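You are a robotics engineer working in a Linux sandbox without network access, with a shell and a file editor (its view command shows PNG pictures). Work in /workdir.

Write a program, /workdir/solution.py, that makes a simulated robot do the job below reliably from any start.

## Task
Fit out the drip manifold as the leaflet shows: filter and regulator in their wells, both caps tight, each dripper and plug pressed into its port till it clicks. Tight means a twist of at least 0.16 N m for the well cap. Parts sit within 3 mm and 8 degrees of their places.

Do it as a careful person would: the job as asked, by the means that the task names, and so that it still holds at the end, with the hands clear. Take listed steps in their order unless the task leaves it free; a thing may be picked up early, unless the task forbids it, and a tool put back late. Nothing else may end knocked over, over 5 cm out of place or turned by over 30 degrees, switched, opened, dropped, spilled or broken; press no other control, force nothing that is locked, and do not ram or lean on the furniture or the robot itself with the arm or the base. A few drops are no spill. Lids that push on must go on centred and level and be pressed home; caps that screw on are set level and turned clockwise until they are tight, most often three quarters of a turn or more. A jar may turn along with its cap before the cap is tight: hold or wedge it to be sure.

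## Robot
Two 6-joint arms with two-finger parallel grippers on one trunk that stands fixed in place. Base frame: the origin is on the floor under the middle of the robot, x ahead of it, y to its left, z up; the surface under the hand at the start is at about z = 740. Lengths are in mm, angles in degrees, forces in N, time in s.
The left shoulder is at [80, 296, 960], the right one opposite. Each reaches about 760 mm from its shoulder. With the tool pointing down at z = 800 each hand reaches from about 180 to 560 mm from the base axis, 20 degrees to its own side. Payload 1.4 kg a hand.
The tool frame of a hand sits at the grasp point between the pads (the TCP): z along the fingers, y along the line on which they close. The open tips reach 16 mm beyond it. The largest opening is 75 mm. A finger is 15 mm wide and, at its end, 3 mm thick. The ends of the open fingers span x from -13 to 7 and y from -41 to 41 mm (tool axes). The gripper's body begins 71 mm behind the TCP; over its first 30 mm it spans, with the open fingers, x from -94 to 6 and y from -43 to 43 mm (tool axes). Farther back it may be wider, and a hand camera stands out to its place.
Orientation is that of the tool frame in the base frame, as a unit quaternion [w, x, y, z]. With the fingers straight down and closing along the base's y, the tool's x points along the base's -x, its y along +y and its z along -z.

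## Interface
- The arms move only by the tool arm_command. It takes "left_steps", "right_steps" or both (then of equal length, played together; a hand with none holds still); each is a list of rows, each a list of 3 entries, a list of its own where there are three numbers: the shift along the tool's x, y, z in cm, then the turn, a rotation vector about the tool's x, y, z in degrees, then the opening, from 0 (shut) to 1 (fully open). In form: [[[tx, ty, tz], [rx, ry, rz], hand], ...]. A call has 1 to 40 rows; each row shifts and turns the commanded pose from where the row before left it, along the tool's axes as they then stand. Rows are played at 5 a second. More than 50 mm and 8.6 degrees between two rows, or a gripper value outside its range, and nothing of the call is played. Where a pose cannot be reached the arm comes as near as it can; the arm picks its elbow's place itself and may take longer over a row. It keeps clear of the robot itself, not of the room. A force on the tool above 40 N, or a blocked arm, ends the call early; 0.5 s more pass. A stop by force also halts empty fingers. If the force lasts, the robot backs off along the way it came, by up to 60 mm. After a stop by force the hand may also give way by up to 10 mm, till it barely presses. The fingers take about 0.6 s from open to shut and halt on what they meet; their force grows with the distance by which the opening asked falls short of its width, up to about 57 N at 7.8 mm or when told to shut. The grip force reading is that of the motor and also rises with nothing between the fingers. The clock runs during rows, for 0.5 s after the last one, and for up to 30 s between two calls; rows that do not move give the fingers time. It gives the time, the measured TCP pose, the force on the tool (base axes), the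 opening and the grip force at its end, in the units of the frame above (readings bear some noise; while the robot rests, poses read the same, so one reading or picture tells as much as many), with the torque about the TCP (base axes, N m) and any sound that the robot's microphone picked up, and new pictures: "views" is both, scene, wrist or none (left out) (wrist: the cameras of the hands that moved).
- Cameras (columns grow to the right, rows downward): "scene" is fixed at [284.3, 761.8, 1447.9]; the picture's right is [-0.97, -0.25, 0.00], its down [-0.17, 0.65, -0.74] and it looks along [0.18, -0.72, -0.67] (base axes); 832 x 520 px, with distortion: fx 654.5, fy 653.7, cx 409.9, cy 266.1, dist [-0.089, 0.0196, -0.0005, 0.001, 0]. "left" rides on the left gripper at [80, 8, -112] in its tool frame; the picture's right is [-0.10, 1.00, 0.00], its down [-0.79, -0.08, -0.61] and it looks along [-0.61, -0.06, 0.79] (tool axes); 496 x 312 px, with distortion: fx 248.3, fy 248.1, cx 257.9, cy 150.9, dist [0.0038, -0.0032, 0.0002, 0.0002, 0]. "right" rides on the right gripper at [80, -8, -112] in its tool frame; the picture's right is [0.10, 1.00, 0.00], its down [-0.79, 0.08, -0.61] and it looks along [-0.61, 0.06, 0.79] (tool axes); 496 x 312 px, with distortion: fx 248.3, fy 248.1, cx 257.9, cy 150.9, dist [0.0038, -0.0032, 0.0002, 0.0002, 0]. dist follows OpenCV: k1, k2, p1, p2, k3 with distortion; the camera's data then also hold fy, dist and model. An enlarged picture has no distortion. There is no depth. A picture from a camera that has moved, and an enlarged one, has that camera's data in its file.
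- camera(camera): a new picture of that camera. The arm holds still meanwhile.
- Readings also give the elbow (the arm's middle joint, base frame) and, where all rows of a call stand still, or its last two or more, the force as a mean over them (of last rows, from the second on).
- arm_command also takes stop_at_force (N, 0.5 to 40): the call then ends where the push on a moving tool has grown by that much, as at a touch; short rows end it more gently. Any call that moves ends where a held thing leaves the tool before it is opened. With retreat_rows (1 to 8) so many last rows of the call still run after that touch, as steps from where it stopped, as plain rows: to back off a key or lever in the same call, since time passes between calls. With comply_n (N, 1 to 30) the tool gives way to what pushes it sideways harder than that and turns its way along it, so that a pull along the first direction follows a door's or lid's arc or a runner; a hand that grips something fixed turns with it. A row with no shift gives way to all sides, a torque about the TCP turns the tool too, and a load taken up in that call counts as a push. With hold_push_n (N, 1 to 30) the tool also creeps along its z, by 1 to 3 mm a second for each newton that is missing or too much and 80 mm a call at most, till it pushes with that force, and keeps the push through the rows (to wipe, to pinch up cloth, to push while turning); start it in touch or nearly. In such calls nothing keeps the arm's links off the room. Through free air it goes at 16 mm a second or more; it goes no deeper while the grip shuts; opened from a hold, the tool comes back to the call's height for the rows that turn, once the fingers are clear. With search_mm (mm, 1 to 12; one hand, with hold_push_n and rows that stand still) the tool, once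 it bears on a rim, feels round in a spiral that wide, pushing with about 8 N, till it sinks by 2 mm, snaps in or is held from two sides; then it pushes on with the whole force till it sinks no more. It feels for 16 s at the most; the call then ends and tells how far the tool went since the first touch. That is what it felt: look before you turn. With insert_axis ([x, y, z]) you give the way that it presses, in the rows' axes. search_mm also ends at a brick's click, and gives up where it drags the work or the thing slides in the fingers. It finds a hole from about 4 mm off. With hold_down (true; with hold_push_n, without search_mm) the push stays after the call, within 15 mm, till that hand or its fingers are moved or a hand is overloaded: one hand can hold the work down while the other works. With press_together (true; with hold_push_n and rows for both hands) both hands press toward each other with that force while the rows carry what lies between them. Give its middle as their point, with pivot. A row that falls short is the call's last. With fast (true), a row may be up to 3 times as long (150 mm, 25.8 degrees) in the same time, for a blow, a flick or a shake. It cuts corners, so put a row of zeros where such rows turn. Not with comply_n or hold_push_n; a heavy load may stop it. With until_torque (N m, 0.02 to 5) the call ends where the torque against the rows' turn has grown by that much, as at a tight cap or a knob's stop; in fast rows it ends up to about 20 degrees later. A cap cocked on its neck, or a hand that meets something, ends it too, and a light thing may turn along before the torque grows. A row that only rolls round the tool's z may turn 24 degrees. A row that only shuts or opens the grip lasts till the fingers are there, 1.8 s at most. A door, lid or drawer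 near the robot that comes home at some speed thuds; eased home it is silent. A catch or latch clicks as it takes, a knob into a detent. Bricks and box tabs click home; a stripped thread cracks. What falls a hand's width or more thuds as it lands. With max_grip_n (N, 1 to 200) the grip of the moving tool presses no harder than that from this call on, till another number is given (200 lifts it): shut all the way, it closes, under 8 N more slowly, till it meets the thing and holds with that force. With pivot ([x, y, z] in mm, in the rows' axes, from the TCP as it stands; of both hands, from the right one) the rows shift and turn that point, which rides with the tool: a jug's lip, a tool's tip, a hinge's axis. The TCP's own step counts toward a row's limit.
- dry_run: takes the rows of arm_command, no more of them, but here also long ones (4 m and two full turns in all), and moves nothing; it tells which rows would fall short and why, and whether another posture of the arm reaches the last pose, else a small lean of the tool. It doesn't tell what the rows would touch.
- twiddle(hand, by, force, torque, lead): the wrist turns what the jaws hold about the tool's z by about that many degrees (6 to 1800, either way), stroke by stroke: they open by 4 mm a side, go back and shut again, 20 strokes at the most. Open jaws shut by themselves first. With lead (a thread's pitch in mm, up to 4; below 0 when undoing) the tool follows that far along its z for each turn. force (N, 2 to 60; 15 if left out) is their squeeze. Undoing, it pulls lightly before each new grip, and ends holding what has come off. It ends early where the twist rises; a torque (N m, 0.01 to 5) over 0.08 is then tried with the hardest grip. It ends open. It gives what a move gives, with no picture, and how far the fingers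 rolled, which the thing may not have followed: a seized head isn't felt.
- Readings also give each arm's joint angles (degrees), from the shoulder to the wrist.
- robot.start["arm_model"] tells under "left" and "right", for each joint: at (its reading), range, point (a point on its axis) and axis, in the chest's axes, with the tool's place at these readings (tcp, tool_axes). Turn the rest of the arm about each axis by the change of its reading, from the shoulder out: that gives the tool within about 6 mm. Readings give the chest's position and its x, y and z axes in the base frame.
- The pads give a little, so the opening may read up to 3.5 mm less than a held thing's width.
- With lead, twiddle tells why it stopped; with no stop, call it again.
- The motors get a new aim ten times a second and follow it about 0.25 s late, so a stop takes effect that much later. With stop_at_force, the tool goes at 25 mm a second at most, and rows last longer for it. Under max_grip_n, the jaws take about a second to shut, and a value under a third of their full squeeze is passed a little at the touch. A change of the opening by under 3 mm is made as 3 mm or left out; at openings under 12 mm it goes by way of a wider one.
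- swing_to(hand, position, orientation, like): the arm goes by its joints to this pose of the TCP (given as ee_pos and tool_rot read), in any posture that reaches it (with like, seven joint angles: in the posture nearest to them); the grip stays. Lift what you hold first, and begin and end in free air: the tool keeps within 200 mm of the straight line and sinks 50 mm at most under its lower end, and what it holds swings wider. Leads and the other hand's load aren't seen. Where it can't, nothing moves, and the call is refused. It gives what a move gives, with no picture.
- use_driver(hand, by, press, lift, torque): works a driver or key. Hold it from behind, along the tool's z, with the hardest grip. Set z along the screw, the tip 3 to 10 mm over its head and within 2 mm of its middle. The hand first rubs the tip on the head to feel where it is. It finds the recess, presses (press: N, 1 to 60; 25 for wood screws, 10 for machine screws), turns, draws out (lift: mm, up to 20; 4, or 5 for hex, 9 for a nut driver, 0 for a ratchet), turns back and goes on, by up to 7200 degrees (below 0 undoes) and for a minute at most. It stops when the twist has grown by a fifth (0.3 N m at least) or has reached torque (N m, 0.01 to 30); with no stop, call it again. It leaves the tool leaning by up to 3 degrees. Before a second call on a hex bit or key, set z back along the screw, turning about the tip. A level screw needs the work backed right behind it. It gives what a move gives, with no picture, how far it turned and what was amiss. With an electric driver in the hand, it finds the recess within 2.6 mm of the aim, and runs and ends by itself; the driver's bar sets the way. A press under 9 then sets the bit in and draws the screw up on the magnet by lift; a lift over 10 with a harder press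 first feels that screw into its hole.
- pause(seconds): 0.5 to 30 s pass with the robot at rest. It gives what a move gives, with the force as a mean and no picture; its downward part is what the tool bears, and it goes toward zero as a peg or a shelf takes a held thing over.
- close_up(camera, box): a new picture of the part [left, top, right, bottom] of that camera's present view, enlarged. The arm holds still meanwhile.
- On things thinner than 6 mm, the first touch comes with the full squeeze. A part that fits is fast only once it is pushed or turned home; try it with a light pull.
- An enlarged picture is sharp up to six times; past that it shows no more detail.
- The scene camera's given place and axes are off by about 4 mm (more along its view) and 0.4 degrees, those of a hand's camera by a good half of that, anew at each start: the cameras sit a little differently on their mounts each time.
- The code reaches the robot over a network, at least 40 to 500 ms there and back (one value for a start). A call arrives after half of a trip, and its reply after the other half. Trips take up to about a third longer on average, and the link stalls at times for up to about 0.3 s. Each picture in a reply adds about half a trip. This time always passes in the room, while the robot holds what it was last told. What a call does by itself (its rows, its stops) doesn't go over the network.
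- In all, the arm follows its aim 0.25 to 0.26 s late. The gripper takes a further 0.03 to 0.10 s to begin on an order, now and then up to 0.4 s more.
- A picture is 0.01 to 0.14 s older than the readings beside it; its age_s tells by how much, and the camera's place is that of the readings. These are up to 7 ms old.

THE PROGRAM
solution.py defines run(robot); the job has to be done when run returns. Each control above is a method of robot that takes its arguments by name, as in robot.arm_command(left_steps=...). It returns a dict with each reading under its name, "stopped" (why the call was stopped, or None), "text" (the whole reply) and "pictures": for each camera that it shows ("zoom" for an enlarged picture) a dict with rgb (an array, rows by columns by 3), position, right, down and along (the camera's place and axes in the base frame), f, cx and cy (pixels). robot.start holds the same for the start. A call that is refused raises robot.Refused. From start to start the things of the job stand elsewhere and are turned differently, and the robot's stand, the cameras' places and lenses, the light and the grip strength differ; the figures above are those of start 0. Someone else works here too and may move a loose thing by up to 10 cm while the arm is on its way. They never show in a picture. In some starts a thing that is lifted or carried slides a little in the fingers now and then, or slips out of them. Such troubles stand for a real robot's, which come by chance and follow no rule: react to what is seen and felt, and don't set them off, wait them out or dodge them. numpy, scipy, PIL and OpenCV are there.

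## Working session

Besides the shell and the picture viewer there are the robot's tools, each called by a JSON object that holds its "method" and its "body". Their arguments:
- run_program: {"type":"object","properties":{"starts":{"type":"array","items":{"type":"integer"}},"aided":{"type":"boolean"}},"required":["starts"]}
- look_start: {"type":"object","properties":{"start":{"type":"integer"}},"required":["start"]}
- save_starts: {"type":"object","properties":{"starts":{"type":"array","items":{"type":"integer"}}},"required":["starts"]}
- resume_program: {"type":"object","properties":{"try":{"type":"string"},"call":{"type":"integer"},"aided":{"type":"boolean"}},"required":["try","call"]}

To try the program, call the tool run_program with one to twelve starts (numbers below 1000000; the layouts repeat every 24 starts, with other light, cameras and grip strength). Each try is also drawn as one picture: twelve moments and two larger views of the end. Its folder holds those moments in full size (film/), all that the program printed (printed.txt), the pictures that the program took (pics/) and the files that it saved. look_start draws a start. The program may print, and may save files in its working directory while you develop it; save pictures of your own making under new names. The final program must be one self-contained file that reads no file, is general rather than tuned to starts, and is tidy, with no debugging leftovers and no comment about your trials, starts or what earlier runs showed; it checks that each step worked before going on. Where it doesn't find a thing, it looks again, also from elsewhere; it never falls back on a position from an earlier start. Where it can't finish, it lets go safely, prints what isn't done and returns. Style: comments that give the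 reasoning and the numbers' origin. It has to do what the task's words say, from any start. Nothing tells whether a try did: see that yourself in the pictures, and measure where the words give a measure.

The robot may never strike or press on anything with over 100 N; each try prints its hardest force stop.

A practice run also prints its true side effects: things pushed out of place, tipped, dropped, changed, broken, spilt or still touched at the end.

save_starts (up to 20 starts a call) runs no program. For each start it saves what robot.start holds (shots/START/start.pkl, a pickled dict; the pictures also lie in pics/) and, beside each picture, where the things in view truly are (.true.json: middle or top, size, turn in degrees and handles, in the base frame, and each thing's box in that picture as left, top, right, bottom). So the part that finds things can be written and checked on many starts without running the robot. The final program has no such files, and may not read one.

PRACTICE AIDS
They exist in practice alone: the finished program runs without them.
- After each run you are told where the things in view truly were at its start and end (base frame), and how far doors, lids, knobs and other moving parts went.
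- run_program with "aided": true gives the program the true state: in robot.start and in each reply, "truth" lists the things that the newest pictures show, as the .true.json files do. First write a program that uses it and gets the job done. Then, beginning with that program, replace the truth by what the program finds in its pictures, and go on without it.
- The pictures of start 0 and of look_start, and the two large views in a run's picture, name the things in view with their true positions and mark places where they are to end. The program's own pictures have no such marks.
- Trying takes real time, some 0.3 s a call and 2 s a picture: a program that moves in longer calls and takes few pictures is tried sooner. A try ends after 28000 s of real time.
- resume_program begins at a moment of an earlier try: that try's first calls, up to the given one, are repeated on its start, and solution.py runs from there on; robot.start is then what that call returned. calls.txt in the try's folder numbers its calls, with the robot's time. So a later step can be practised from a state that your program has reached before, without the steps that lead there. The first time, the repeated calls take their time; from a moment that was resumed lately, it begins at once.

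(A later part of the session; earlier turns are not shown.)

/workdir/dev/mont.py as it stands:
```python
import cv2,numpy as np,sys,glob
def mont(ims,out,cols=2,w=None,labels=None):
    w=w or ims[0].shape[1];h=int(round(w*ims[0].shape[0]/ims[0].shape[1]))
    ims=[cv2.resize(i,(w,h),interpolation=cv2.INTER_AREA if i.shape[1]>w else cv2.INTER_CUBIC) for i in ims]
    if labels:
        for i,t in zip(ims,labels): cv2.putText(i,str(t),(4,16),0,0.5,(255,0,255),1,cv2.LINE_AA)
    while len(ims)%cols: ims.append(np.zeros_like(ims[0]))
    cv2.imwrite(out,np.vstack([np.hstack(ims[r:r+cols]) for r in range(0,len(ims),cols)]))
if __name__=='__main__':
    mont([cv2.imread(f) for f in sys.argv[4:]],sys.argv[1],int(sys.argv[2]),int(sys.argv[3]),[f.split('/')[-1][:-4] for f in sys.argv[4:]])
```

```bash
cd /workdir; tail -1 runs/020_start0/log.txt; tail -1 runs/020_start2/log.txt; grep -h "measure" runs/020_start0/log.txt runs/020_start2/log.txt | cut -c1-140 | head -60; grep -A2 BEARINGS runs/020_start*/log.txt | cut -c1-250
```

```text
5197.3 #2321 END real 2863 s cpu 248 s pics 828
5054.8 #2525 END real 2923 s cpu 256 s pics 786
 168.8 #83   measure filter q 0.69 [ 0.34 -2.98  3.51] tilt 3.1 TRUE [480.0, 217.0, 793.0] y-97 t0 o038
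 171.2 #85   measure filter q 0.90 [ 1.34 -2.16  3.38] tilt 2.3 TRUE [480.0, 217.0, 793.0] y-97 t0 o040
 908.6 #392   measure regulator q 0.66 [ 0.58 -0.81  7.57] tilt 1.2 TRUE [480.0, 146.0, 793.0] y29 t0 o118
 911.1 #394   measure regulator q 0.65 [0.61 1.99 6.05] tilt 2.6 TRUE [480.0, 146.0, 793.0] y29 t0 o120
2051.9 #840   measure cap q 0.92 [ 0.26 -0.02  9.41] tilt 0.4 TRUE [480.0, 218.0, 819.0] y-40 t0 o139
2321.7 #999   measure cap q 0.90 [-0.38 -0.27  0.82] tilt 1.8 TRUE [480.0, 218.0, 810.0] y-40 t0 o142
2458.7 #1059   measure cap q 0.90 [0.08 0.08 9.79] tilt 0.3 TRUE [480.0, 145.0, 819.0] y-118 t0 o148
2718.4 #1215   measure cap q 0.87 [-0.37 -0.59  0.9 ] tilt 1.6 TRUE [480.0, 145.0, 810.0] y-117 t0 o151
2866.6 #1275   measure red dripper q 0.58 [-0.06 -0.09 -0.91] tilt 0.7 TRUE [454.0, 80.0, 797.0] y-164 t0 o157
2902.2 #1292   measure red dripper q 0.80 [-0.26  0.12  0.02] tilt 0.4 TRUE [454.0, 80.0, 796.0] y-164 t0 o160
3056.1 #1356   measure red dripper q 0.92 [-0.2   0.6   1.53] tilt 1.2 TRUE [506.0, -8.0, 797.0] y-111 t0 o167
3087.9 #1376   measure red dripper q 0.88 [ 0.22  0.26 -1.11] tilt 0.4 TRUE [506.0, -8.0, 796.0] y-113 t0 o170
3249.3 #1446   measure green dripper q 0.70 [0.54 0.07 0.23] tilt 0.0 TRUE [454.0, -52.0, 797.0] y178 t0 o176
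3267.7 #1457   measure green dripper q 0.83 [-0.36 -0.15 -0.02] tilt 0.2 TRUE [454.0, -52.0, 796.0] y176 t0 o179
3561.8 #1579   measure green dripper q 0.86 [ 0.55 -0.13  0.32] tilt 0.1 TRUE [506.0, 80.0, 797.0] y-167 t0 o188
3583.4 #1593   measure green dripper q 0.85 [ 0.15 -0.24 -0.94] tilt 0.5 TRUE [506.0, 80.0, 796.0] y-169 t0 o191
3869.3 #1712   measure blue dripper q 0.77 [ 0.2  -0.03  0.64] tilt 0.1 TRUE [454.0, 36.0, 797.0] y166 t0 o200
3889.7 #1725   measure blue dripper q 0.76 [-0.15  0.13  0.  ] tilt 0.4 TRUE [454.0, 36.0, 796.0] y165 t0 o203
4182.6 #1845   measure blue dripper q 0.87 [ 0.52 -0.16  0.62] tilt 0.3 TRUE [506.0, -52.0, 797.0] y-169 t0 o212
4224.7 #1867   measure blue dripper q 0.80 [-0.07  0.03 -0.63] tilt 0.2 TRUE [506.0, -52.0, 796.0] y-168 t0 o215
4449.4 #1992   measure plug q 0.91 [ 0.22 -0.02  2.44] tilt 0.6 TRUE [454.0, -8.0, 794.0] y168 t0 o228
4475.5 #2009   measure plug q 0.90 [-0.14 -0.68  0.95] tilt 0.4 TRUE [454.0, -8.0, 793.0] y168 t0 o231
5121.9 #2280   measure plug q 0.37 [-0.09 -0.47  1.39] tilt 2.2 TRUE [506.0, 36.0, 794.0] y146 t0 o252
5162.9 #2300   measure plug q 0.88 [ 0.46 -0.6   0.29] tilt 0.2 TRUE [506.0, 36.0, 794.0] y147 t0 o255
5189.5 #2320   measure plug q 0.83 [-0.03 -0.22 -0.52] tilt 0.4 TRUE [506.0, 36.0, 793.0] y148 t0 o258
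 161.5 #79   measure filter q 0.47 [0.16 1.6  1.23] tilt 4.0 TRUE [484.0, 73.0, 825.0] y-66 t19 o033
 261.4 #158   measure regulator q 0.79 [-2.91 -1.57 -0.66] tilt 3.5 TRUE [480.0, -5.0, 793.0] y119 t0 o044
 276.5 #161   measure regulator q 0.46 [-0.42  1.05  7.1 ] tilt 1.9 TRUE [480.0, -5.0, 793.0] y119 t0 o046
 371.4 #193   measure cap q 0.91 [0.08 0.09 9.65] tilt 0.5 TRUE [480.0, -5.0, 819.0] y-67 t0 o054
 675.5 #382   measure cap q 0.64 [ 4.28 -1.41  0.04] tilt 0.4 TRUE [480.0, -5.0, 810.0] y-67 t0 o057
 690.7 #385   measure cap q 0.90 [0.12 0.19 0.77] tilt 0.4 TRUE [480.0, -5.0, 810.0] y-67 t0 o059
 792.6 #447   measure cap q 0.15 [-0.95 -0.67  0.46] tilt 2.5 TRUE [475.0, 64.0, 837.0] y37 t179 o072
 795.3 #449   measure cap q 0.30 [-1.01 -0.92 11.08] tilt 4.8 TRUE [475.0, 64.0, 837.0] y37 t179 o074
1620.5 #806   measure red dripper q 0.02 [-0.2   0.17  1.52] tilt 1.7 TRUE [444.0, 14.0, 764.0] y148 t48 o082
1638.1 #810   measure red dripper q 0.00 [-0.37  0.01 -1.01] tilt 1.8 TRUE [444.0, 14.0, 764.0] y148 t48 o084
1781.5 #882   measure red dripper q 0.78 [-0.01 -0.35  1.26] tilt 0.3 TRUE [506.0, -158.0, 797.0] y-90 t0 o091
1801.4 #894   measure red dripper q 0.80 [-0.02  0.09 -0.7 ] tilt 0.3 TRUE [506.0, -158.0, 796.0] y-91 t0 o094
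3157.0 #1541   measure green dripper q 0.05 [ 0.15 -0.17 -0.38] tilt 1.1 TRUE [506.0, -70.0, 797.0] y-137 t0 o118
3174.7 #1545   measure green dripper q 0.92 [0.11 0.24 1.59] tilt 0.7 TRUE [506.0, -70.0, 797.0] y-137 t0 o120
3201.0 #1563   measure green dripper q 0.84 [ 0.03  0.24 -0.82] tilt 0.5 TRUE [506.0, -70.0, 796.0] y-137 t0 o123
3343.4 #1636   measure green dripper q 0.69 [-0.13 -0.25 -0.12] tilt 2.9 TRUE [454.0, -202.0, 797.0] y161 t0 o129
3364.3 #1650   measure green dripper q 0.82 [-0.21 -0.03 -0.17] tilt 0.2 TRUE [454.0, -202.0, 796.0] y161 t0 o132
3651.2 #1790   measure blue dripper q 0.78 [0.09 0.02 0.41] tilt 0.2 TRUE [454.0, -114.0, 797.0] y154 t0 o143
3667.4 #1801   measure blue dripper q 0.83 [-0.2  -0.17 -0.22] tilt 0.4 TRUE [454.0, -114.0, 796.0] y154 t0 o146
3928.3 #1922   measure blue dripper q 0.84 [0.37 0.13 0.72] tilt 0.5 TRUE [506.0, -202.0, 797.0] y-130 t0 o157
3945.4 #1933   measure blue dripper q 0.79 [ 0.03 -0.34 -1.08] tilt 0.6 TRUE [506.0, -202.0, 796.0] y-131 t0 o160
4324.5 #2085    < arm_command stopped in row 3 (left hand): the force on the tool passed its limit at 41 N (the readings are from after the 
4324.5 #2085 SETBACK in follow : the left arm stopped: stopped in row 3 (left hand): the force on the tool passed its limit at 41 N (the rea
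4493.6 #2216   measure plug q 0.19 [ 0.26 -0.13  0.53] tilt 1.7 TRUE [489.0, -140.0, 785.0] y14 t90 o177
4511.1 #2220   measure plug q 0.39 [-0.34  0.11  4.57] tilt 2.2 TRUE [489.0, -140.0, 785.0] y14 t90 o179
4531.7 #2231   measure plug q 0.24 [-0.26  0.39 -0.17] tilt 1.3 TRUE [489.0, -140.0, 785.0] y14 t90 o182
4534.3 #2233   measure plug q 0.07 [ 0.09 -0.33  1.44] tilt 2.2 TRUE [489.0, -140.0, 785.0] y14 t90 o184
4864.1 #2431   measure plug q 0.01 [-0.07 -0.11  0.61] tilt 0.4 TRUE [489.0, -140.0, 785.0] y14 t90 o217
4881.4 #2435   measure plug q 0.38 [-0.38 -0.14  0.95] tilt 2.3 TRUE [489.0, -140.0, 785.0] y14 t90 o219
4902.9 #2447   measure plug q 0.20 [-0.52  0.13 -0.3 ] tilt 0.4 TRUE [489.0, -140.0, 785.0] y14 t90 o222
4905.7 #2449   measure plug q 0.00 [ 0.13 -0.37 -0.94] tilt 1.8 TRUE [489.0, -140.0, 785.0] y14 t90 o224
runs/020_start0/log.txt: 128.6 #60 BEARINGS missing [] M [474.34 100.17] -0.1
runs/020_start0/log.txt- 128.6 #60   arm left [-10.84  -2.87   0.52] [-0.02 -0.06 -0.08 -1.83  0.11  4.64] [  79.61    8.03 -111.89] [[-0.5, -0.8, -1.8, -0.7, -0.9, -0.7], [0.3, 1.8, 0.6, 1.2, 1.0, 1.1]]
runs/020_start0/log.txt- 128.6 #60   arm right [-6.19  2.25 -0.15] [ 0.07 -0.63  0.14 -0.54 -0.95 -0.11] [  78.6   -10.05 -112.57] [[-0.4, -1.4, -0.8, -0.8, -0.7, -1.1], [0.4, 1.2, 1.6, 1.1, 1.2, 0.7]]
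--
runs/020_start2/log.txt: 104.8 #50 BEARINGS missing [] M [481.1  -49.02] 0.2
runs/020_start2/log.txt- 104.8 #50   arm left [ 21.16  -1.08 -18.44] [-0.17  0.31 -3.22  9.79  2.08 -0.94] [  78.11    5.78 -110.43] [[-0.4, -1.0, -1.3, -0.8, -1.3, -0.8], [0.4, 1.6, 1.1, 1.1, 0.6, 1.0]]
runs/020_start2/log.txt- 104.8 #50   arm right [-10.82   1.86  -1.15] [ 0.14 -0.48 -0.22 -3.08 -0.89 -1.42] [  81.22   -6.97 -113.83] [[-0.6, -1.2, -1.3, -1.3, -1.2, -0.6], [0.2, 1.4, 1.1, 0.6, 0.7, 1.2]]
```

```bash
cd /workdir && grep -v "rest " runs/020_start2/log.txt | sed -n '1,52p' | cut -c1-170; rm -f v/a.jpg; python dev/mont.py v/a.jpg 3 520 runs/020_start0/o038* runs/020_start0/o040* runs/020_start0/o118* runs/020_start0/o120* runs/020_start2/o033* runs/020_start2/o046*
```

```text
  66.0 #37 sight True q 0.76 [-1.13 12.52 10.3 ] [ 1.54 -3.88  1.74] o015
  66.0 #37 sight True q 0.84 [5.36 1.84 7.67] [-1.4  -5.14  1.14] o016
  66.0 #37 sight True q 0.75 [3.33 7.18 4.73] [ 0.62 -4.06  1.74] o017
  66.0 #37 sight True q 0.81 [ 1.24  8.08 11.98] [ 0.33 -4.22  0.88] o018
  66.0 #37 sight True q 0.84 [-0.54  2.45  3.01] [-0.31 -4.78  1.67] o019
  66.0 #37 sight True q 0.75 [-1.19 12.17  6.94] [ 1.7  -2.89  1.45] o020
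 104.8 #50 sight True q 0.72 [  2.66   7.4  -14.08] [4.67 5.13 1.03] o021
 104.8 #50 sight True q 0.79 [10.95 25.5  -4.58] [6.69 0.33 0.66] o022
 104.8 #50 sight True q 0.77 [ 19.15  18.9  -12.44] [6.45 1.58 1.09] o023
 104.8 #50 sight True q 0.74 [ 1.76 17.65 -3.8 ] [5.88 3.85 0.91] o024
 104.8 #50 sight True q 0.75 [ 11.71  10.62 -18.26] [5.25 4.64 1.73] o025
 104.8 #50 sight True q 0.71 [-9.64  6.72 -4.64] [4.11 5.95 0.54] o026
 104.8 #50 BEARINGS missing [] M [481.1  -49.02] 0.2
 104.8 #50   arm left [ 21.16  -1.08 -18.44] [-0.17  0.31 -3.22  9.79  2.08 -0.94] [  78.11    5.78 -110.43] [[-0.4, -1.0, -1.3, -0.8, -1.3, -0.8], [0.4, 1.6, 1.1, 1.1, 0
 104.8 #50   arm right [-10.82   1.86  -1.15] [ 0.14 -0.48 -0.22 -3.08 -0.89 -1.42] [  81.22   -6.97 -113.83] [[-0.6, -1.2, -1.3, -1.3, -1.2, -0.6], [0.2, 1.4, 1.1, 0.6, 
 104.8 #50 PICK filter [315. 261. 767.] 0.74 left L-45 sl0 g-45 sk0 open46 q[-42.  37. 122.  50.  35.  46.]
 123.7 #60   inhand True q 0.52 moved [-5.92  0.93  5.95] 0.7 deg w 22.4 o028
 123.7 #60   picked w 22.4/23.8 F 55 vs plan [-6.02  0.84  5.41] 0.8 deg
 123.7 #60 INSERT filter (0, 118) 0.88 left L-46 sl-0 gNone skNone open33 q[-10.  53.  78.  54. -46. -83.]
 134.6 #64   inhand True q 0.65 moved [ 6.23 -0.06  3.09] 16.2 deg w 22.4 o029
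 147.3 #68   inhand True q 0.38 moved [-0.24 -0.01 -1.14] 2.0 deg w 22.4 o030
 147.3 #69 sight False q 0.29 [0. 0. 0.] [0. 0. 0.] o031
 152.8 #73   push 1.5 [ 0.5 -0.4 43.5] -> [-0.1  0.3 36.1] tilt 2.0 TRUE [480.0, 66.0, 833.0] y-67 t13 [-2.0, 2.2, 3.4]
 155.3 #74   push 3 [-0.1  0.3 36.1] -> [ 6.   6.8 28.7] tilt 3.8 TRUE [482.0, 70.0, 830.0] y-67 t19 [0.1, 0.8, 13.3]
 157.5 #75   push 6 [ 6.   6.8 28.7] -> [ 8.4  8.9 22.5] tilt 3.5 TRUE [484.0, 73.0, 825.0] y-66 t19 [-4.0, 3.6, 13.5]
 161.5 #78   inserted tries 1 fast False TRUE [484.0, 73.0, 825.0] y-66 t19
 161.5 #79 sight False q 0.34 [ 0.  0. -0.] [0. 0. 0.] o032
 161.5 #79   measure filter q 0.47 [0.16 1.6  1.23] tilt 4.0 TRUE [484.0, 73.0, 825.0] y-66 t19 o033
 161.5 #79 PICK regulator [712. 263. 767.] 0.63 left L60 sl-0 g60 sk0 open42 q[ -4.  54.  86. -20.   2.  -2.]
 181.2 #90   inhand True q 0.68 moved [-0.05  1.09  4.07] 4.3 deg w 18.4 o035
 181.2 #90   picked w 18.4/20.0 F 59 vs plan [1.43 0.74 3.79] 4.3 deg
 181.2 #90 INSERT regulator (0, 45) 0.89 left L64 sl0 gNone skNone open29 q[-48.  31. 121. -29.  36. -22.]
 186.9 #93   inhand True q 0.60 moved [ 0.37  0.04 -1.11] 3.8 deg w 18.4 o036
 190.3 #96   inhand True q 0.62 moved [ 0.07  0.01 -0.29] 0.9 deg w 18.4 o037
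 190.3 #97 sight False q 0.15 [-0.  0.  0.] [0. 0. 0.] o038
 198.7 #104   settle n 6 0.8 [-0.29 -0.24 -0.38] [-1.62  0.79  0.98] lags [[-0.4, -2.0, -1.1, -0.7, -0.4, -0.9], [0.3, 1.0, 0.9, 1.5, 0.7, 0.7]]
 200.2 #105   push 1.5 [ 0.9 -0.4 43.2] -> [ 0.3 -0.2 38.7] tilt 2.0 TRUE [485.0, -3.0, 834.0] y120 t2 [-0.5, 2.1, 5.5]
 203.9 #108   push 1.5 [ 0.9 -0.5 43.7] -> [-0.4 -1.1 38.4] tilt 2.1 TRUE [485.0, -3.0, 834.0] y122 t2 [-4.1, 4.6, 2.9]
 211.1 #114   push 1.5 [ 2.3 -1.2 42.8] -> [ 2.1 -0.8 39.2] tilt 1.2 TRUE [486.0, -4.0, 834.0] y120 t2 [-4.3, 5.0, 4.1]
 214.8 #117   push 1.5 [-1.4 -0.2 44. ] -> [-3.9  0.  38.2] tilt 0.3 TRUE [481.0, -2.0, 834.0] y121 t1 [-1.0, 1.6, 5.7]
 218.1 #120   inhand True q 0.62 moved [ 0.04  0.06 -0.23] 0.2 deg w 18.4 o039
 218.1 #121 sight False q 0.20 [ 0.  0. -0.] [0. 0. 0.] o040
 223.0 #125   push 1.5 [ 1.4 -2.4 43.3] -> [ 0.7 -2.2 38.7] tilt 1.5 TRUE [486.0, -4.0, 834.0] y120 t2 [-0.5, 1.3, 5.1]
 229.0 #130   push 1.5 [-0.3  1.2 41.5] -> [-1.7  1.4 38.3] tilt 0.9 TRUE [483.0, -1.0, 834.0] y121 t1 [-1.9, 0.7, 4.6]
 231.5 #132   push 1.5 [-0.2 -1.9 41.6] -> [-1.1 -2.1 38.6] tilt 0.4 TRUE [484.0, -5.0, 834.0] y121 t1 [-4.2, 4.7, 3.1]
 235.2 #135   push 1.5 [ 1.5  0.5 43.5] -> [ 0.6  0.6 38.5] tilt 0.8 TRUE [485.0, -2.0, 834.0] y121 t1 [-3.3, 1.9, 5.5]
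 238.5 #138   inhand True q 0.64 moved [ 0.01  0.07 -0.03] 0.1 deg w 18.4 o041
 238.5 #139 sight False q 0.21 [ 0. -0.  0.] [0. 0. 0.] o042
 241.5 #141   push 1.5 [ 3.5 -0.2 41.7] -> [ 2.7  0.4 38.7] tilt 0.3 TRUE [487.0, -2.0, 834.0] y120 t1 [-1.2, -0.1, 5.4]
 253.4 #152   settle n 10 0.8 [-0.22  0.9  -1.12] [-0.06  0.06 -0.43] lags [[-0.3, -2.1, -0.9, -1.4, -0.4, -0.9], [0.2, 1.0, 0.9, 0.7, 0.8, 0.9]]
 254.8 #153   push 1.5 [-2.  -1.6 43.9] -> [-4.9 -1.  32.5] tilt 1.1 TRUE [480.0, -5.0, 828.0] y120 t2 [-2.5, 2.9, 1.1]
 257.1 #154   push 3 [-4.9 -1.  32.5] -> [-5.8 -3.7 -3. ] tilt 0.5 TRUE [480.0, -5.0, 794.0] y119 t0 [-1.2, -0.8, 6.0]
```

View /workdir/v/a.jpg

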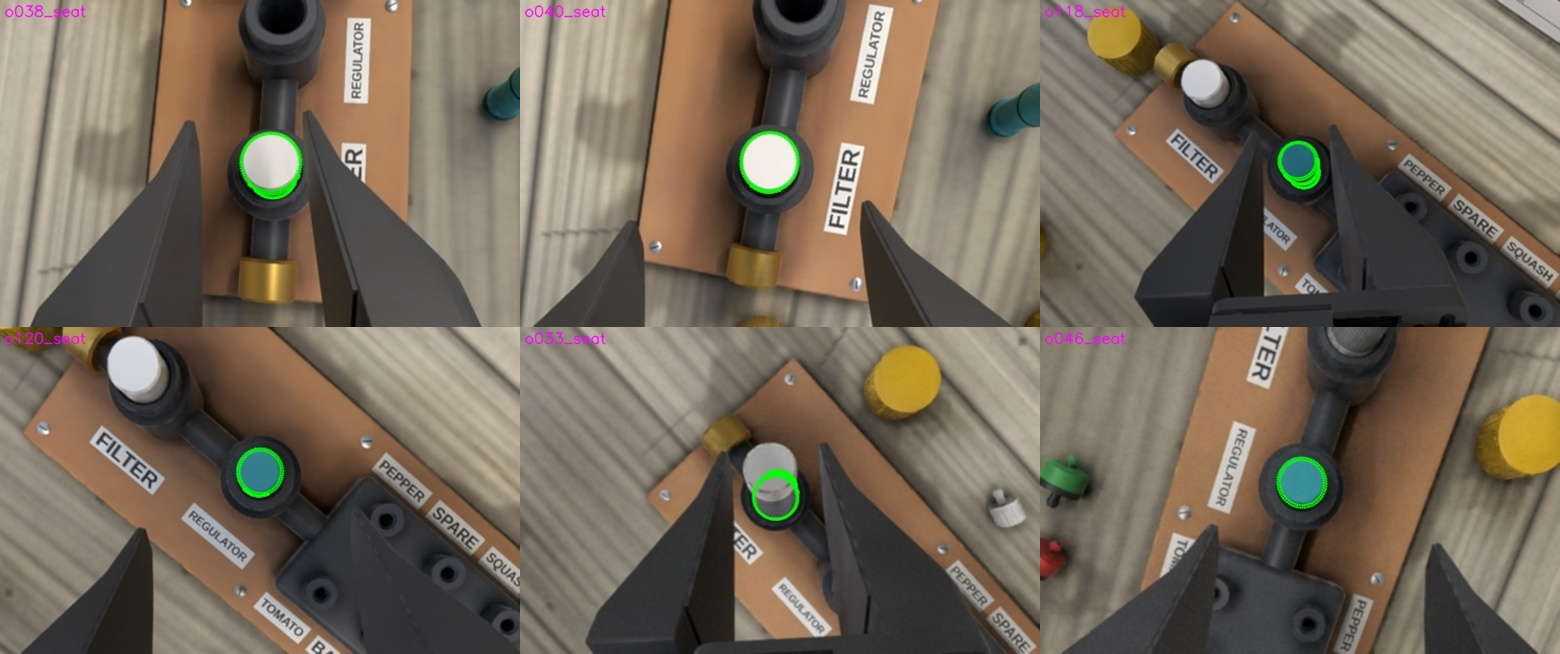

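```bash
cd /workdir && grep -v "rest \|sight True\|measure\|settle" runs/020_start0/log.txt | sed -n '/PICK cap/,$p' | cut -c1-165 | grep -v "push [12][0-9]\|push 3 \|heard\|PRESS" | head -90
```

```text
2022.2 #822 PICK cap [462. 322. 756.] 0.80 left L30 sl-0 g30 sk0 open64 q[  9.  36. 109.  18. -26.  55.]
2037.9 #830   inhand True q 0.84 moved [-1.25  0.16  0.33] 2.0 deg w 40.1 o135
2037.9 #830   picked w 40.1/42.2 F 54 vs plan [-1.25  0.11 -0.89] 2.1 deg
2037.9 #830 INSERT cap (0, 118) 0.90 left L28 sl-1 gNone skNone open51 q[-11.  27. 108.  18.   4. -10.]
2043.8 #833   inhand True q 0.88 moved [ 0.21 -0.03 -0.4 ] 0.2 deg w 40.1 o136
2047.2 #836   push 1.5 [0.8 0.  5.1] -> [ 0.3  0.3 -0.3] tilt 0.6 TRUE [480.0, 218.0, 819.0] y-40 t0 [-2.2, 0.6, 4.1]
2051.9 #839   inserted tries 1 fast False TRUE [480.0, 218.0, 819.0] y-40 t0
2051.9 #840 SCREW stroke 225
2321.7 #998   twists n 96 median 0.11 [0.07, 0.09, 0.09, 0.14, 0.14, 0.22, 0.33, 0.37, 0.37, 0.32, 0.44, 0.69]
2321.7 #999 SEEK ['regulator']
2425.2 #1038 PICK cap [289. 281. 756.] 0.80 left L30 sl-0 g30 sk0 open64 q[  8.  16. 142.  24. -30.  93.]
2442.8 #1048   inhand True q 0.80 moved [-0.9   0.56  0.28] 1.9 deg w 40.5 o144
2442.8 #1048   picked w 40.5/42.2 F 56 vs plan [-1.06  0.32 -0.45] 1.9 deg
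2442.8 #1048 INSERT cap (0, 45) 0.90 left L28 sl-1 gNone skNone open52 q[-19.  30. 103.  19.  -2.   1.]
2449.7 #1051   inhand True q 0.91 moved [0.02 0.01 0.09] 0.1 deg w 40.5 o145
2454.3 #1055   push 1.5 [ 1.3 -0.3  5.7] -> [ 1.1 -0.1  0.2] tilt 0.5 TRUE [480.0, 145.0, 819.0] y-117 t0 [0.7, 1.8, 4.9]
2458.7 #1058   inserted tries 1 fast False TRUE [480.0, 145.0, 819.0] y-118 t0
2458.7 #1059 SCREW stroke 225
2718.4 #1214   twists n 98 median 0.11 [0.11, 0.06, 0.11, 0.2, 0.28, 0.32, 0.36, 0.39, 0.35, 0.37, 0.35, 0.52]
2718.4 #1215 SEEK ['regulator']
2822.5 #1254 PICK red dripper [ 536. -278.  751.] 0.67 right L-25 sl-0 g65 sk0 open44 q[ 15.  71.  51.  65. -24. -73.]
2848.2 #1264   inhand True q 0.84 moved [-0.92  0.21 -0.11] 1.0 deg w 20.9 o153
2848.2 #1264   picked w 20.9/22.0 F 55 vs plan [-0.7   0.42 -1.1 ] 0.4 deg
2848.2 #1264 INSERT red dripper (-26, -20) 0.88 right L65 sl-0 gNone skNone open32 q[ 53.  45. 109. -34. -34.  18.]
2856.4 #1267   inhand True q 0.84 moved [-0.03 -0.01 -0.  ] 0.1 deg w 20.9 o154
2859.8 #1270   push 1.5 [ 0.4  1.2 10.1] -> [-0.8 -0.3  1.9] tilt 0.3 TRUE [454.0, 79.0, 800.0] y-165 t0 [0.4, 0.3, 3.0]
2866.6 #1274   inserted tries 1 fast False TRUE [454.0, 80.0, 797.0] y-164 t0
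2866.6 #1275 sight False q 0.34 [-0. -0.  0.] [0. 0. 0.] o156
2902.2 #1292 SEEK ['regulator']
3006.6 #1331 PICK red dripper [341.  10. 751.] 0.60 right L45 sl0 g-45 sk0 open44 q[ 35.  38. 114.   8.  41. -62.]
3030.8 #1340   inhand True q 0.57 moved [-0.47  0.67  0.63] 2.2 deg w 20.7 o162
3030.8 #1340   picked w 20.7/22.0 F 56 vs plan [-0.39  0.66  0.01] 2.3 deg
3030.8 #1340 INSERT red dripper (26, -108) 0.86 right L-43 sl-1 gNone skNone open32 q[ 16.  61.  68.  44.  42. 102.]
3041.3 #1343   inhand True q 0.90 moved [0.55 0.18 0.49] 5.2 deg w 20.7 o163
3044.6 #1346   inhand True q 0.93 moved [0.07 0.01 0.05] 0.7 deg w 20.7 o164
3049.3 #1350   push 1.5 [0.3 0.4 9.3] -> [-1.   0.9  4. ] tilt 1.4 TRUE [505.0, -8.0, 804.0] y-82 t9 [-7.7, -2.2, 3.1]
3051.8 #1352   push 6 [1.2 1.7 1.2] -> [ 0.4  1.  -4.1] tilt 0.3 TRUE [506.0, -7.0, 797.0] y-82 t7 [2.3, 1.1, 7.3]
3056.1 #1355   inserted tries 1 fast False TRUE [506.0, -8.0, 797.0] y-111 t0
3087.9 #1376 SEEK ['regulator']
3194.6 #1416 PICK green dripper [343. -54. 751.] 0.72 right L-25 sl-0 g65 sk0 open44 q[ 52.  64.  66.  69. -16. -38.]
3221.0 #1426   inhand True q 0.87 moved [ 0.75  0.35 -0.68] 0.3 deg w 20.7 o172
3221.0 #1426   picked w 20.7/22.0 F 56 vs plan [ 1.28  0.37 -0.47] 0.4 deg
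3221.0 #1426 INSERT green dripper (-26, -152) 0.89 right L65 sl0 gNone skNone open32 q[ 44.  34. 130. -42. -39.  22.]
3228.8 #1429   inhand True q 0.85 moved [-0.14  0.05  0.23] 0.2 deg w 20.7 o173
3231.9 #1432   push 1.5 [ 0.5  0.9 10.6] -> [-0.1  0.1  5.7] tilt 0.6 TRUE [453.0, -53.0, 803.0] y178 t0 [0.4, -0.9, 3.8]
3238.3 #1437   push 1.5 [ 0.3  0.5 10.4] -> [-0.7  0.3  5.4] tilt 1.4 TRUE [453.0, -52.0, 803.0] y179 t1 [-0.2, 0.2, 4.1]
3243.4 #1441   push 1.5 [ 2.6  0.6 10.3] -> [ 0.  -0.5  2.8] tilt 0.6 TRUE [454.0, -52.0, 800.0] y178 t1 [-1.6, -2.5, 1.3]
3249.3 #1445   inserted tries 3 fast False TRUE [454.0, -52.0, 797.0] y178 t0
3267.7 #1457 SEEK ['regulator']
3374.1 #1497 PICK green dripper [ 633. -231.  751.] 0.42 right L50 sl-0 g140 sk-30 open48 q[ -2.  62.  70.  13.  39. -43.]
3399.9 #1507   inhand True q 0.73 moved [-1.33  0.47  0.78] 0.5 deg w 24.1 o181
3399.9 #1507   picked w 24.1/25.6 F 22 vs plan [-0.55  0.49  0.76] 0.9 deg
3399.9 #1507 SET DOWN [320. 224. 751.]
3415.8 #1515 SEEK ['regulator']
3525.9 #1556 PICK green dripper [325. 239. 751.] 0.79 left L-35 sl0 g55 sk0 open44 q[ 16.  40. 127.  25. -33. -70.]
3542.6 #1565   inhand True q 0.87 moved [-0.14 -0.22 -0.52] 2.3 deg w 20.7 o184
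3542.6 #1565   picked w 20.7/22.0 F 55 vs plan [-1.99  0.22 -1.14] 0.8 deg
3542.6 #1565 INSERT green dripper (26, -20) 0.88 left L55 sl-1 gNone skNone open32 q[-33.  37. 116. -22.  26. -21.]
3549.2 #1568   inhand True q 0.90 moved [-0.11 -0.03  0.1 ] 0.2 deg w 20.7 o185
3555.9 #1574   push 1.5 [ 0.9 -0.7 10.5] -> [-0.2  0.4  2.6] tilt 2.2 TRUE [505.0, 79.0, 800.0] y-168 t2 [0.4, 0.5, 2.2]
3561.8 #1578   inserted tries 1 fast False TRUE [506.0, 80.0, 797.0] y-167 t0
3583.4 #1593 SEEK ['regulator']
3688.6 #1632 PICK blue dripper [356.  77. 751.] 0.88 left L-30 sl0 g-120 sk0 open44 q[-53.  51.  97.  42.  28.  71.]
3709.4 #1640   inhand True q 0.90 moved [ 0.27  0.21 -0.79] 0.2 deg w 20.9 o193
3709.4 #1640   picked w 20.9/22.0 F 55 vs plan [-0.49  0.17 -1.48] 0.3 deg
3709.4 #1640 SET DOWN [320. 244. 751.]
3721.4 #1648 SEEK ['regulator']
3828.4 #1687 PICK blue dripper [316. 261. 751.] 0.78 left L-35 sl0 g55 sk0 open44 q[ 21.  40. 127.  27. -32. -65.]
3849.4 #1698   inhand True q 0.88 moved [ 0.25  0.28 -0.93] 0.1 deg w 20.7 o196
3849.4 #1698   picked w 20.7/22.0 F 56 vs plan [ 0.15  0.23 -1.09] 0.3 deg
3849.4 #1698 INSERT blue dripper (-26, -64) 0.88 left L55 sl-0 gNone skNone open32 q[-42.  34. 119. -20.  33. -28.]
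3856.7 #1701   inhand True q 0.76 moved [-0.08 -0.02  0.2 ] 0.2 deg w 20.7 o197
3863.8 #1707   push 1.5 [ 1.2 -0.8 10.2] -> [0.  0.1 2.4] tilt 0.8 TRUE [454.0, 36.0, 800.0] y167 t1 [1.0, 0.3, 2.2]
3869.3 #1711   inserted tries 1 fast False TRUE [454.0, 36.0, 797.0] y166 t0
3889.7 #1725 SEEK ['regulator']
3995.1 #1764 PICK blue dripper [617. -16. 751.] 0.38 right L40 sl0 g-50 sk-30 open48 q[ 24.  70.  51.  21.  13. -16.]
4025.2 #1776   inhand True q 0.84 moved [-2.21  0.11  1.55] 0.5 deg w 24.1 o205
4025.2 #1776   picked w 24.1/25.6 F 21 vs plan [-5.51  0.44 -1.25] 0.9 deg
4025.2 #1776 SET DOWN [328. 153. 751.]
4037.3 #1783 SEEK ['regulator']
4146.5 #1824 PICK blue dripper [321. 140. 751.] 0.78 left L-30 sl-0 g60 sk0 open44 q[-52.  43. 113.  35.  27.  65.]
4161.9 #1832   inhand True q 0.74 moved [-0.01  0.11 -1.39] 1.2 deg w 20.7 o208
4161.9 #1832   picked w 20.7/22.0 F 54 vs plan [-0.33  0.25 -1.71] 0.9 deg
4161.9 #1832 INSERT blue dripper (26, -152) 0.88 left L59 sl0 gNone skNone open32 q[-47.  50.  91. -10.  39. -29.]
4171.1 #1835   inhand True q 0.65 moved [ 0.18 -0.02 -0.18] 0.5 deg w 20.7 o209
4176.9 #1840   push 1.5 [ 0.5 -1.1 11.2] -> [-1.1 -0.   2.9] tilt 1.6 TRUE [506.0, -53.0, 800.0] y-170 t3 [-1.7, 3.5, 3.7]
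4182.6 #1844   inserted tries 1 fast False TRUE [506.0, -52.0, 797.0] y-169 t0
4224.7 #1867 SEEK ['regulator']
4330.6 #1907 PICK plug [ 528. -100.  749.] 0.54 right L40 sl0 g-50 sk0 open40 q[ 14.  51.  86.  19.  33. -52.]
4360.0 #1921   inhand True q 0.51 moved [1.41 0.88 5.34] 16.1 deg w 16.6 o218
```

```bash
cd /workdir && grep -v "sight True\|measure\|settle" runs/020_start0/log.txt | sed -n '/PICK plug/,$p' | cut -c1-150 | grep -v "push 3 \|heard\|rest regul" | head -60; rm -f v/a.jpg; cd runs/020_start0; python ../../dev/mont.py ../../v/a.jpg 4 400 o217* o218* o219* o22[0-2]* $(ls o2[34]*hand* | head -9) o156*
```

```text
4330.6 #1907 PICK plug [ 528. -100.  749.] 0.54 right L40 sl0 g-50 sk0 open40 q[ 14.  51.  86.  19.  33. -52.]
4345.4 #1911 rest plug q 0.78 at [ 528.3 -101.1  748.9] yaw -106 tilt 90.0 | TRUE err [-5.7 -0.1 -0.1] yaw 73.0 tilt 90 o217
4360.0 #1921   inhand True q 0.51 moved [1.41 0.88 5.34] 16.1 deg w 16.6 o218
4360.0 #1921   picked w 16.6/18.5 F 57 vs plan [1.85 0.97 4.09] 16.4 deg
4360.0 #1921 INSERT plug (-26, -108) 0.74 right L-34 sl1 gNone skNone open28 q[  52.   46.   91.   33.  -32. -109.]
4367.7 #1924   inhand True q 0.56 moved [-2.74 -0.46 -1.76] 8.6 deg w 16.6 o219
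4371.2 #1927   inhand True q 0.50 moved [ 1.   -0.14 -1.06] 0.5 deg w 16.6 o220
4377.1 #1932   push 1.5 [0.7 0.7 9.9] -> [-0.6  0.4  5.9] tilt 0.9 TRUE [452.0, -7.0, 802.0] y167 t9 [-0.6, 1.0, 5.1]
4388.4 #1941   push 1.5 [ 0.5  0.4 10.9] -> [-1.4  0.1  6. ] tilt 2.0 TRUE [451.0, -8.0, 802.0] y168 t10 [-0.3, 0.4, 3.9]
4402.8 #1953   push 1.5 [ 3.1  0.8 10.5] -> [1.9 0.4 5.2] tilt 1.6 TRUE [454.0, -6.0, 802.0] y166 t7 [-3.4, -4.5, 4.9]
4410.4 #1959   push 1.5 [-0.8  0.6 11.4] -> [-2.4  0.4  6.2] tilt 1.8 TRUE [450.0, -7.0, 803.0] y169 t9 [-2.8, -2.4, 5.8]
4413.8 #1962   inhand True q 0.50 moved [ 1.89  0.26 -0.89] 4.7 deg w 16.6 o222
4417.3 #1965   inhand True q 0.53 moved [ 0.26  0.04 -0.1 ] 0.8 deg w 16.6 o223
4420.6 #1968   push 1.5 [ 1.6  0.1 11. ] -> [ 0.6 -0.7  7.6] tilt 0.6 TRUE [452.0, -7.0, 802.0] y169 t14 [-3.0, -1.6, 6.1]
4423.3 #1970   push 1.5 [-0.4  2.5  9.8] -> [-1.3  1.3  7.3] tilt 0.6 TRUE [450.0, -5.0, 803.0] y168 t13 [-2.8, -4.1, 3.8]
4430.9 #1976   push 1.5 [ 0.  -0.  10.1] -> [-0.7  0.   8. ] tilt 1.0 TRUE [451.0, -7.0, 803.0] y168 t14 [-3.2, -0.5, 5.6]
4437.2 #1981   push 1.5 [ 1.1  2.5 12.5] -> [-0.1  1.8  7.4] tilt 0.8 TRUE [451.0, -4.0, 803.0] y169 t14 [-2.6, -5.4, 4.5]
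4440.5 #1984   inhand True q 0.58 moved [ 0.19  0.03 -0.31] 0.3 deg w 16.6 o225
4443.9 #1987   push 1.5 [ 3.7  0.2 10.4] -> [ 4.  -2.7  2.9] tilt 0.7 TRUE [456.0, -9.0, 797.0] y168 t13 [0.2, 0.9, 2.5]
4449.4 #1991   inserted tries 9 fast False TRUE [454.0, -8.0, 794.0] y168 t0
4449.4 #1992 PRESS plug
4469.7 #2004   push 14 [446.58 -10.41 807.18] [3.3, 2.9, 11.8]
4471.2 #2005   push 19 [446.73 -10.2  804.78] [-3.3, -5.0, 18.7]
4475.5 #2009 SEEK ['regulator']
4582.3 #2049 PICK plug [391. -41. 749.] 0.08 right L25 sl0 g-65 sk-75 open49 q[ 40.  39. 106.  15. -16.  37.]
4601.2 #2053 rest plug q 0.77 at [390.7 -40.5 749.6] yaw 105 tilt 90.1 | TRUE err [-7.3  0.5  0.6] yaw -164.0 tilt 90 o233
4625.2 #2071   inhand True q 0.50 moved [ 2.27 -0.28 -3.53] 1.1 deg w 25.7 o234
4625.2 #2071   picked w 25.7/26.7 F 23 vs plan [ 0.04 -0.64 -3.21] 4.6 deg
4625.2 #2071 SET DOWN [ 326. -131.  749.]
4636.7 #2078 rest plug q 0.86 at [ 322.8 -119.   749.2] yaw 125 tilt 90.1 | TRUE err [-7.2  1.   0.2] yaw -145.0 tilt 90 o235
4636.7 #2078 SEEK ['regulator']
4742.4 #2118 PICK plug [ 323. -119.  749.] 0.70 right L-35 sl0 g55 sk0 open40 q[ 58.  48. 108.  39. -32. -63.]
4759.3 #2122 rest plug q 0.81 at [ 322.2 -119.3  749.9] yaw 125 tilt 90.0 | TRUE err [-7.8  0.7  0.9] yaw -145.0 tilt 90 o236
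4773.5 #2132   inhand True q 0.66 moved [-2.45  1.34  5.93] 2.0 deg w 16.4 o237
4773.5 #2132   picked w 16.4/18.5 F 57 vs plan [-1.42  0.84  7.48] 2.5 deg
4773.5 #2132 INSERT plug (26, -64) 0.88 right L57 sl-1 gNone skNone open27 q[ 46.  45.  97.  -9. -38.  28.]
4782.6 #2135   inhand True q 0.00 moved [11.8   9.79 -2.36] 44.2 deg w 16.4 o238
4782.6 #2135 SETBACK in insert : the plug sits badly in the fingers
4782.6 #2135 RECOVER
4785.1 #2137   inhand False q 0.00 moved [-1.62  0.48  1.27] 7.2 deg w 16.4 o239
4785.1 #2137 SET DOWN None
4801.9 #2145 rest plug q 0.76 at [ 323.6 -116.7  749.8] yaw 127 tilt 90.0 | TRUE err [-7.4 -0.7  0.8] yaw -142.0 tilt 90 o240
4801.9 #2145 SEEK ['regulator']
4911.6 #2186 PICK plug [ 324. -117.  750.] 0.74 right L-35 sl1 g55 sk0 open40 q[ 58.  47. 109.  38. -32. -65.]
4928.4 #2190 rest plug q 0.83 at [ 324.  -116.2  749.8] yaw 128 tilt 90.0 | TRUE err [-7.  -0.2  0.8] yaw -142.0 tilt 90 o241
4945.4 #2202   inhand True q 0.62 moved [-3.69  0.48  5.42] 2.9 deg w 16.6 o242
4945.4 #2202   picked w 16.6/18.5 F 56 vs plan [-4.09  1.    5.71] 2.4 deg
4945.4 #2202 INSERT plug (26, -64) 0.88 right L57 sl1 gNone skNone open28 q[ 46.  46.  97.  -9. -38.  31.]
4954.2 #2205   inhand False q 0.00 moved [ 3.53 -0.75 -6.65] 1.4 deg w 16.6 o243
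4958.5 #2208   inhand False q 0.29 moved [ -6.07 -13.98  -2.19] 17.3 deg w 16.6 o244
4958.5 #2208 SETBACK in insert : the plug sits badly in the fingers
4958.5 #2208 RECOVER
4958.5 #2209   inhand False q 0.00 moved [-1.35 -0.36  1.48] 5.4 deg w 16.6 o245
4958.5 #2209 SET DOWN None
4972.1 #2216 rest plug q 0.88 at [ 305.2 -355.9  749.8] yaw 58 tilt 90.1 | TRUE err [-7.8  0.1  0.8] yaw 148.0 tilt 90 o246
4972.1 #2216 SEEK ['regulator']
5078.3 #2256 PICK plug [ 305. -356.  750.] 0.74 right L-35 sl-0 g55 sk0 open40 q[ 11.  47. 110.  48. -25. -41.]
5091.5 #2259 rest plug q 0.89 at [ 306.3 -355.1  750.2] yaw 58 tilt 90.0 | TRUE err [-6.7  0.9  1.2] yaw 148.0 tilt 90 o247
5102.1 #2266   inhand True q 0.53 moved [ 2.15  0.23 -1.59] 0.2 deg w 16.6 o248
5102.1 #2266   picked w 16.6/18.5 F 57 vs plan [ 0.9   0.23 -1.5 ] 0.3 deg
```

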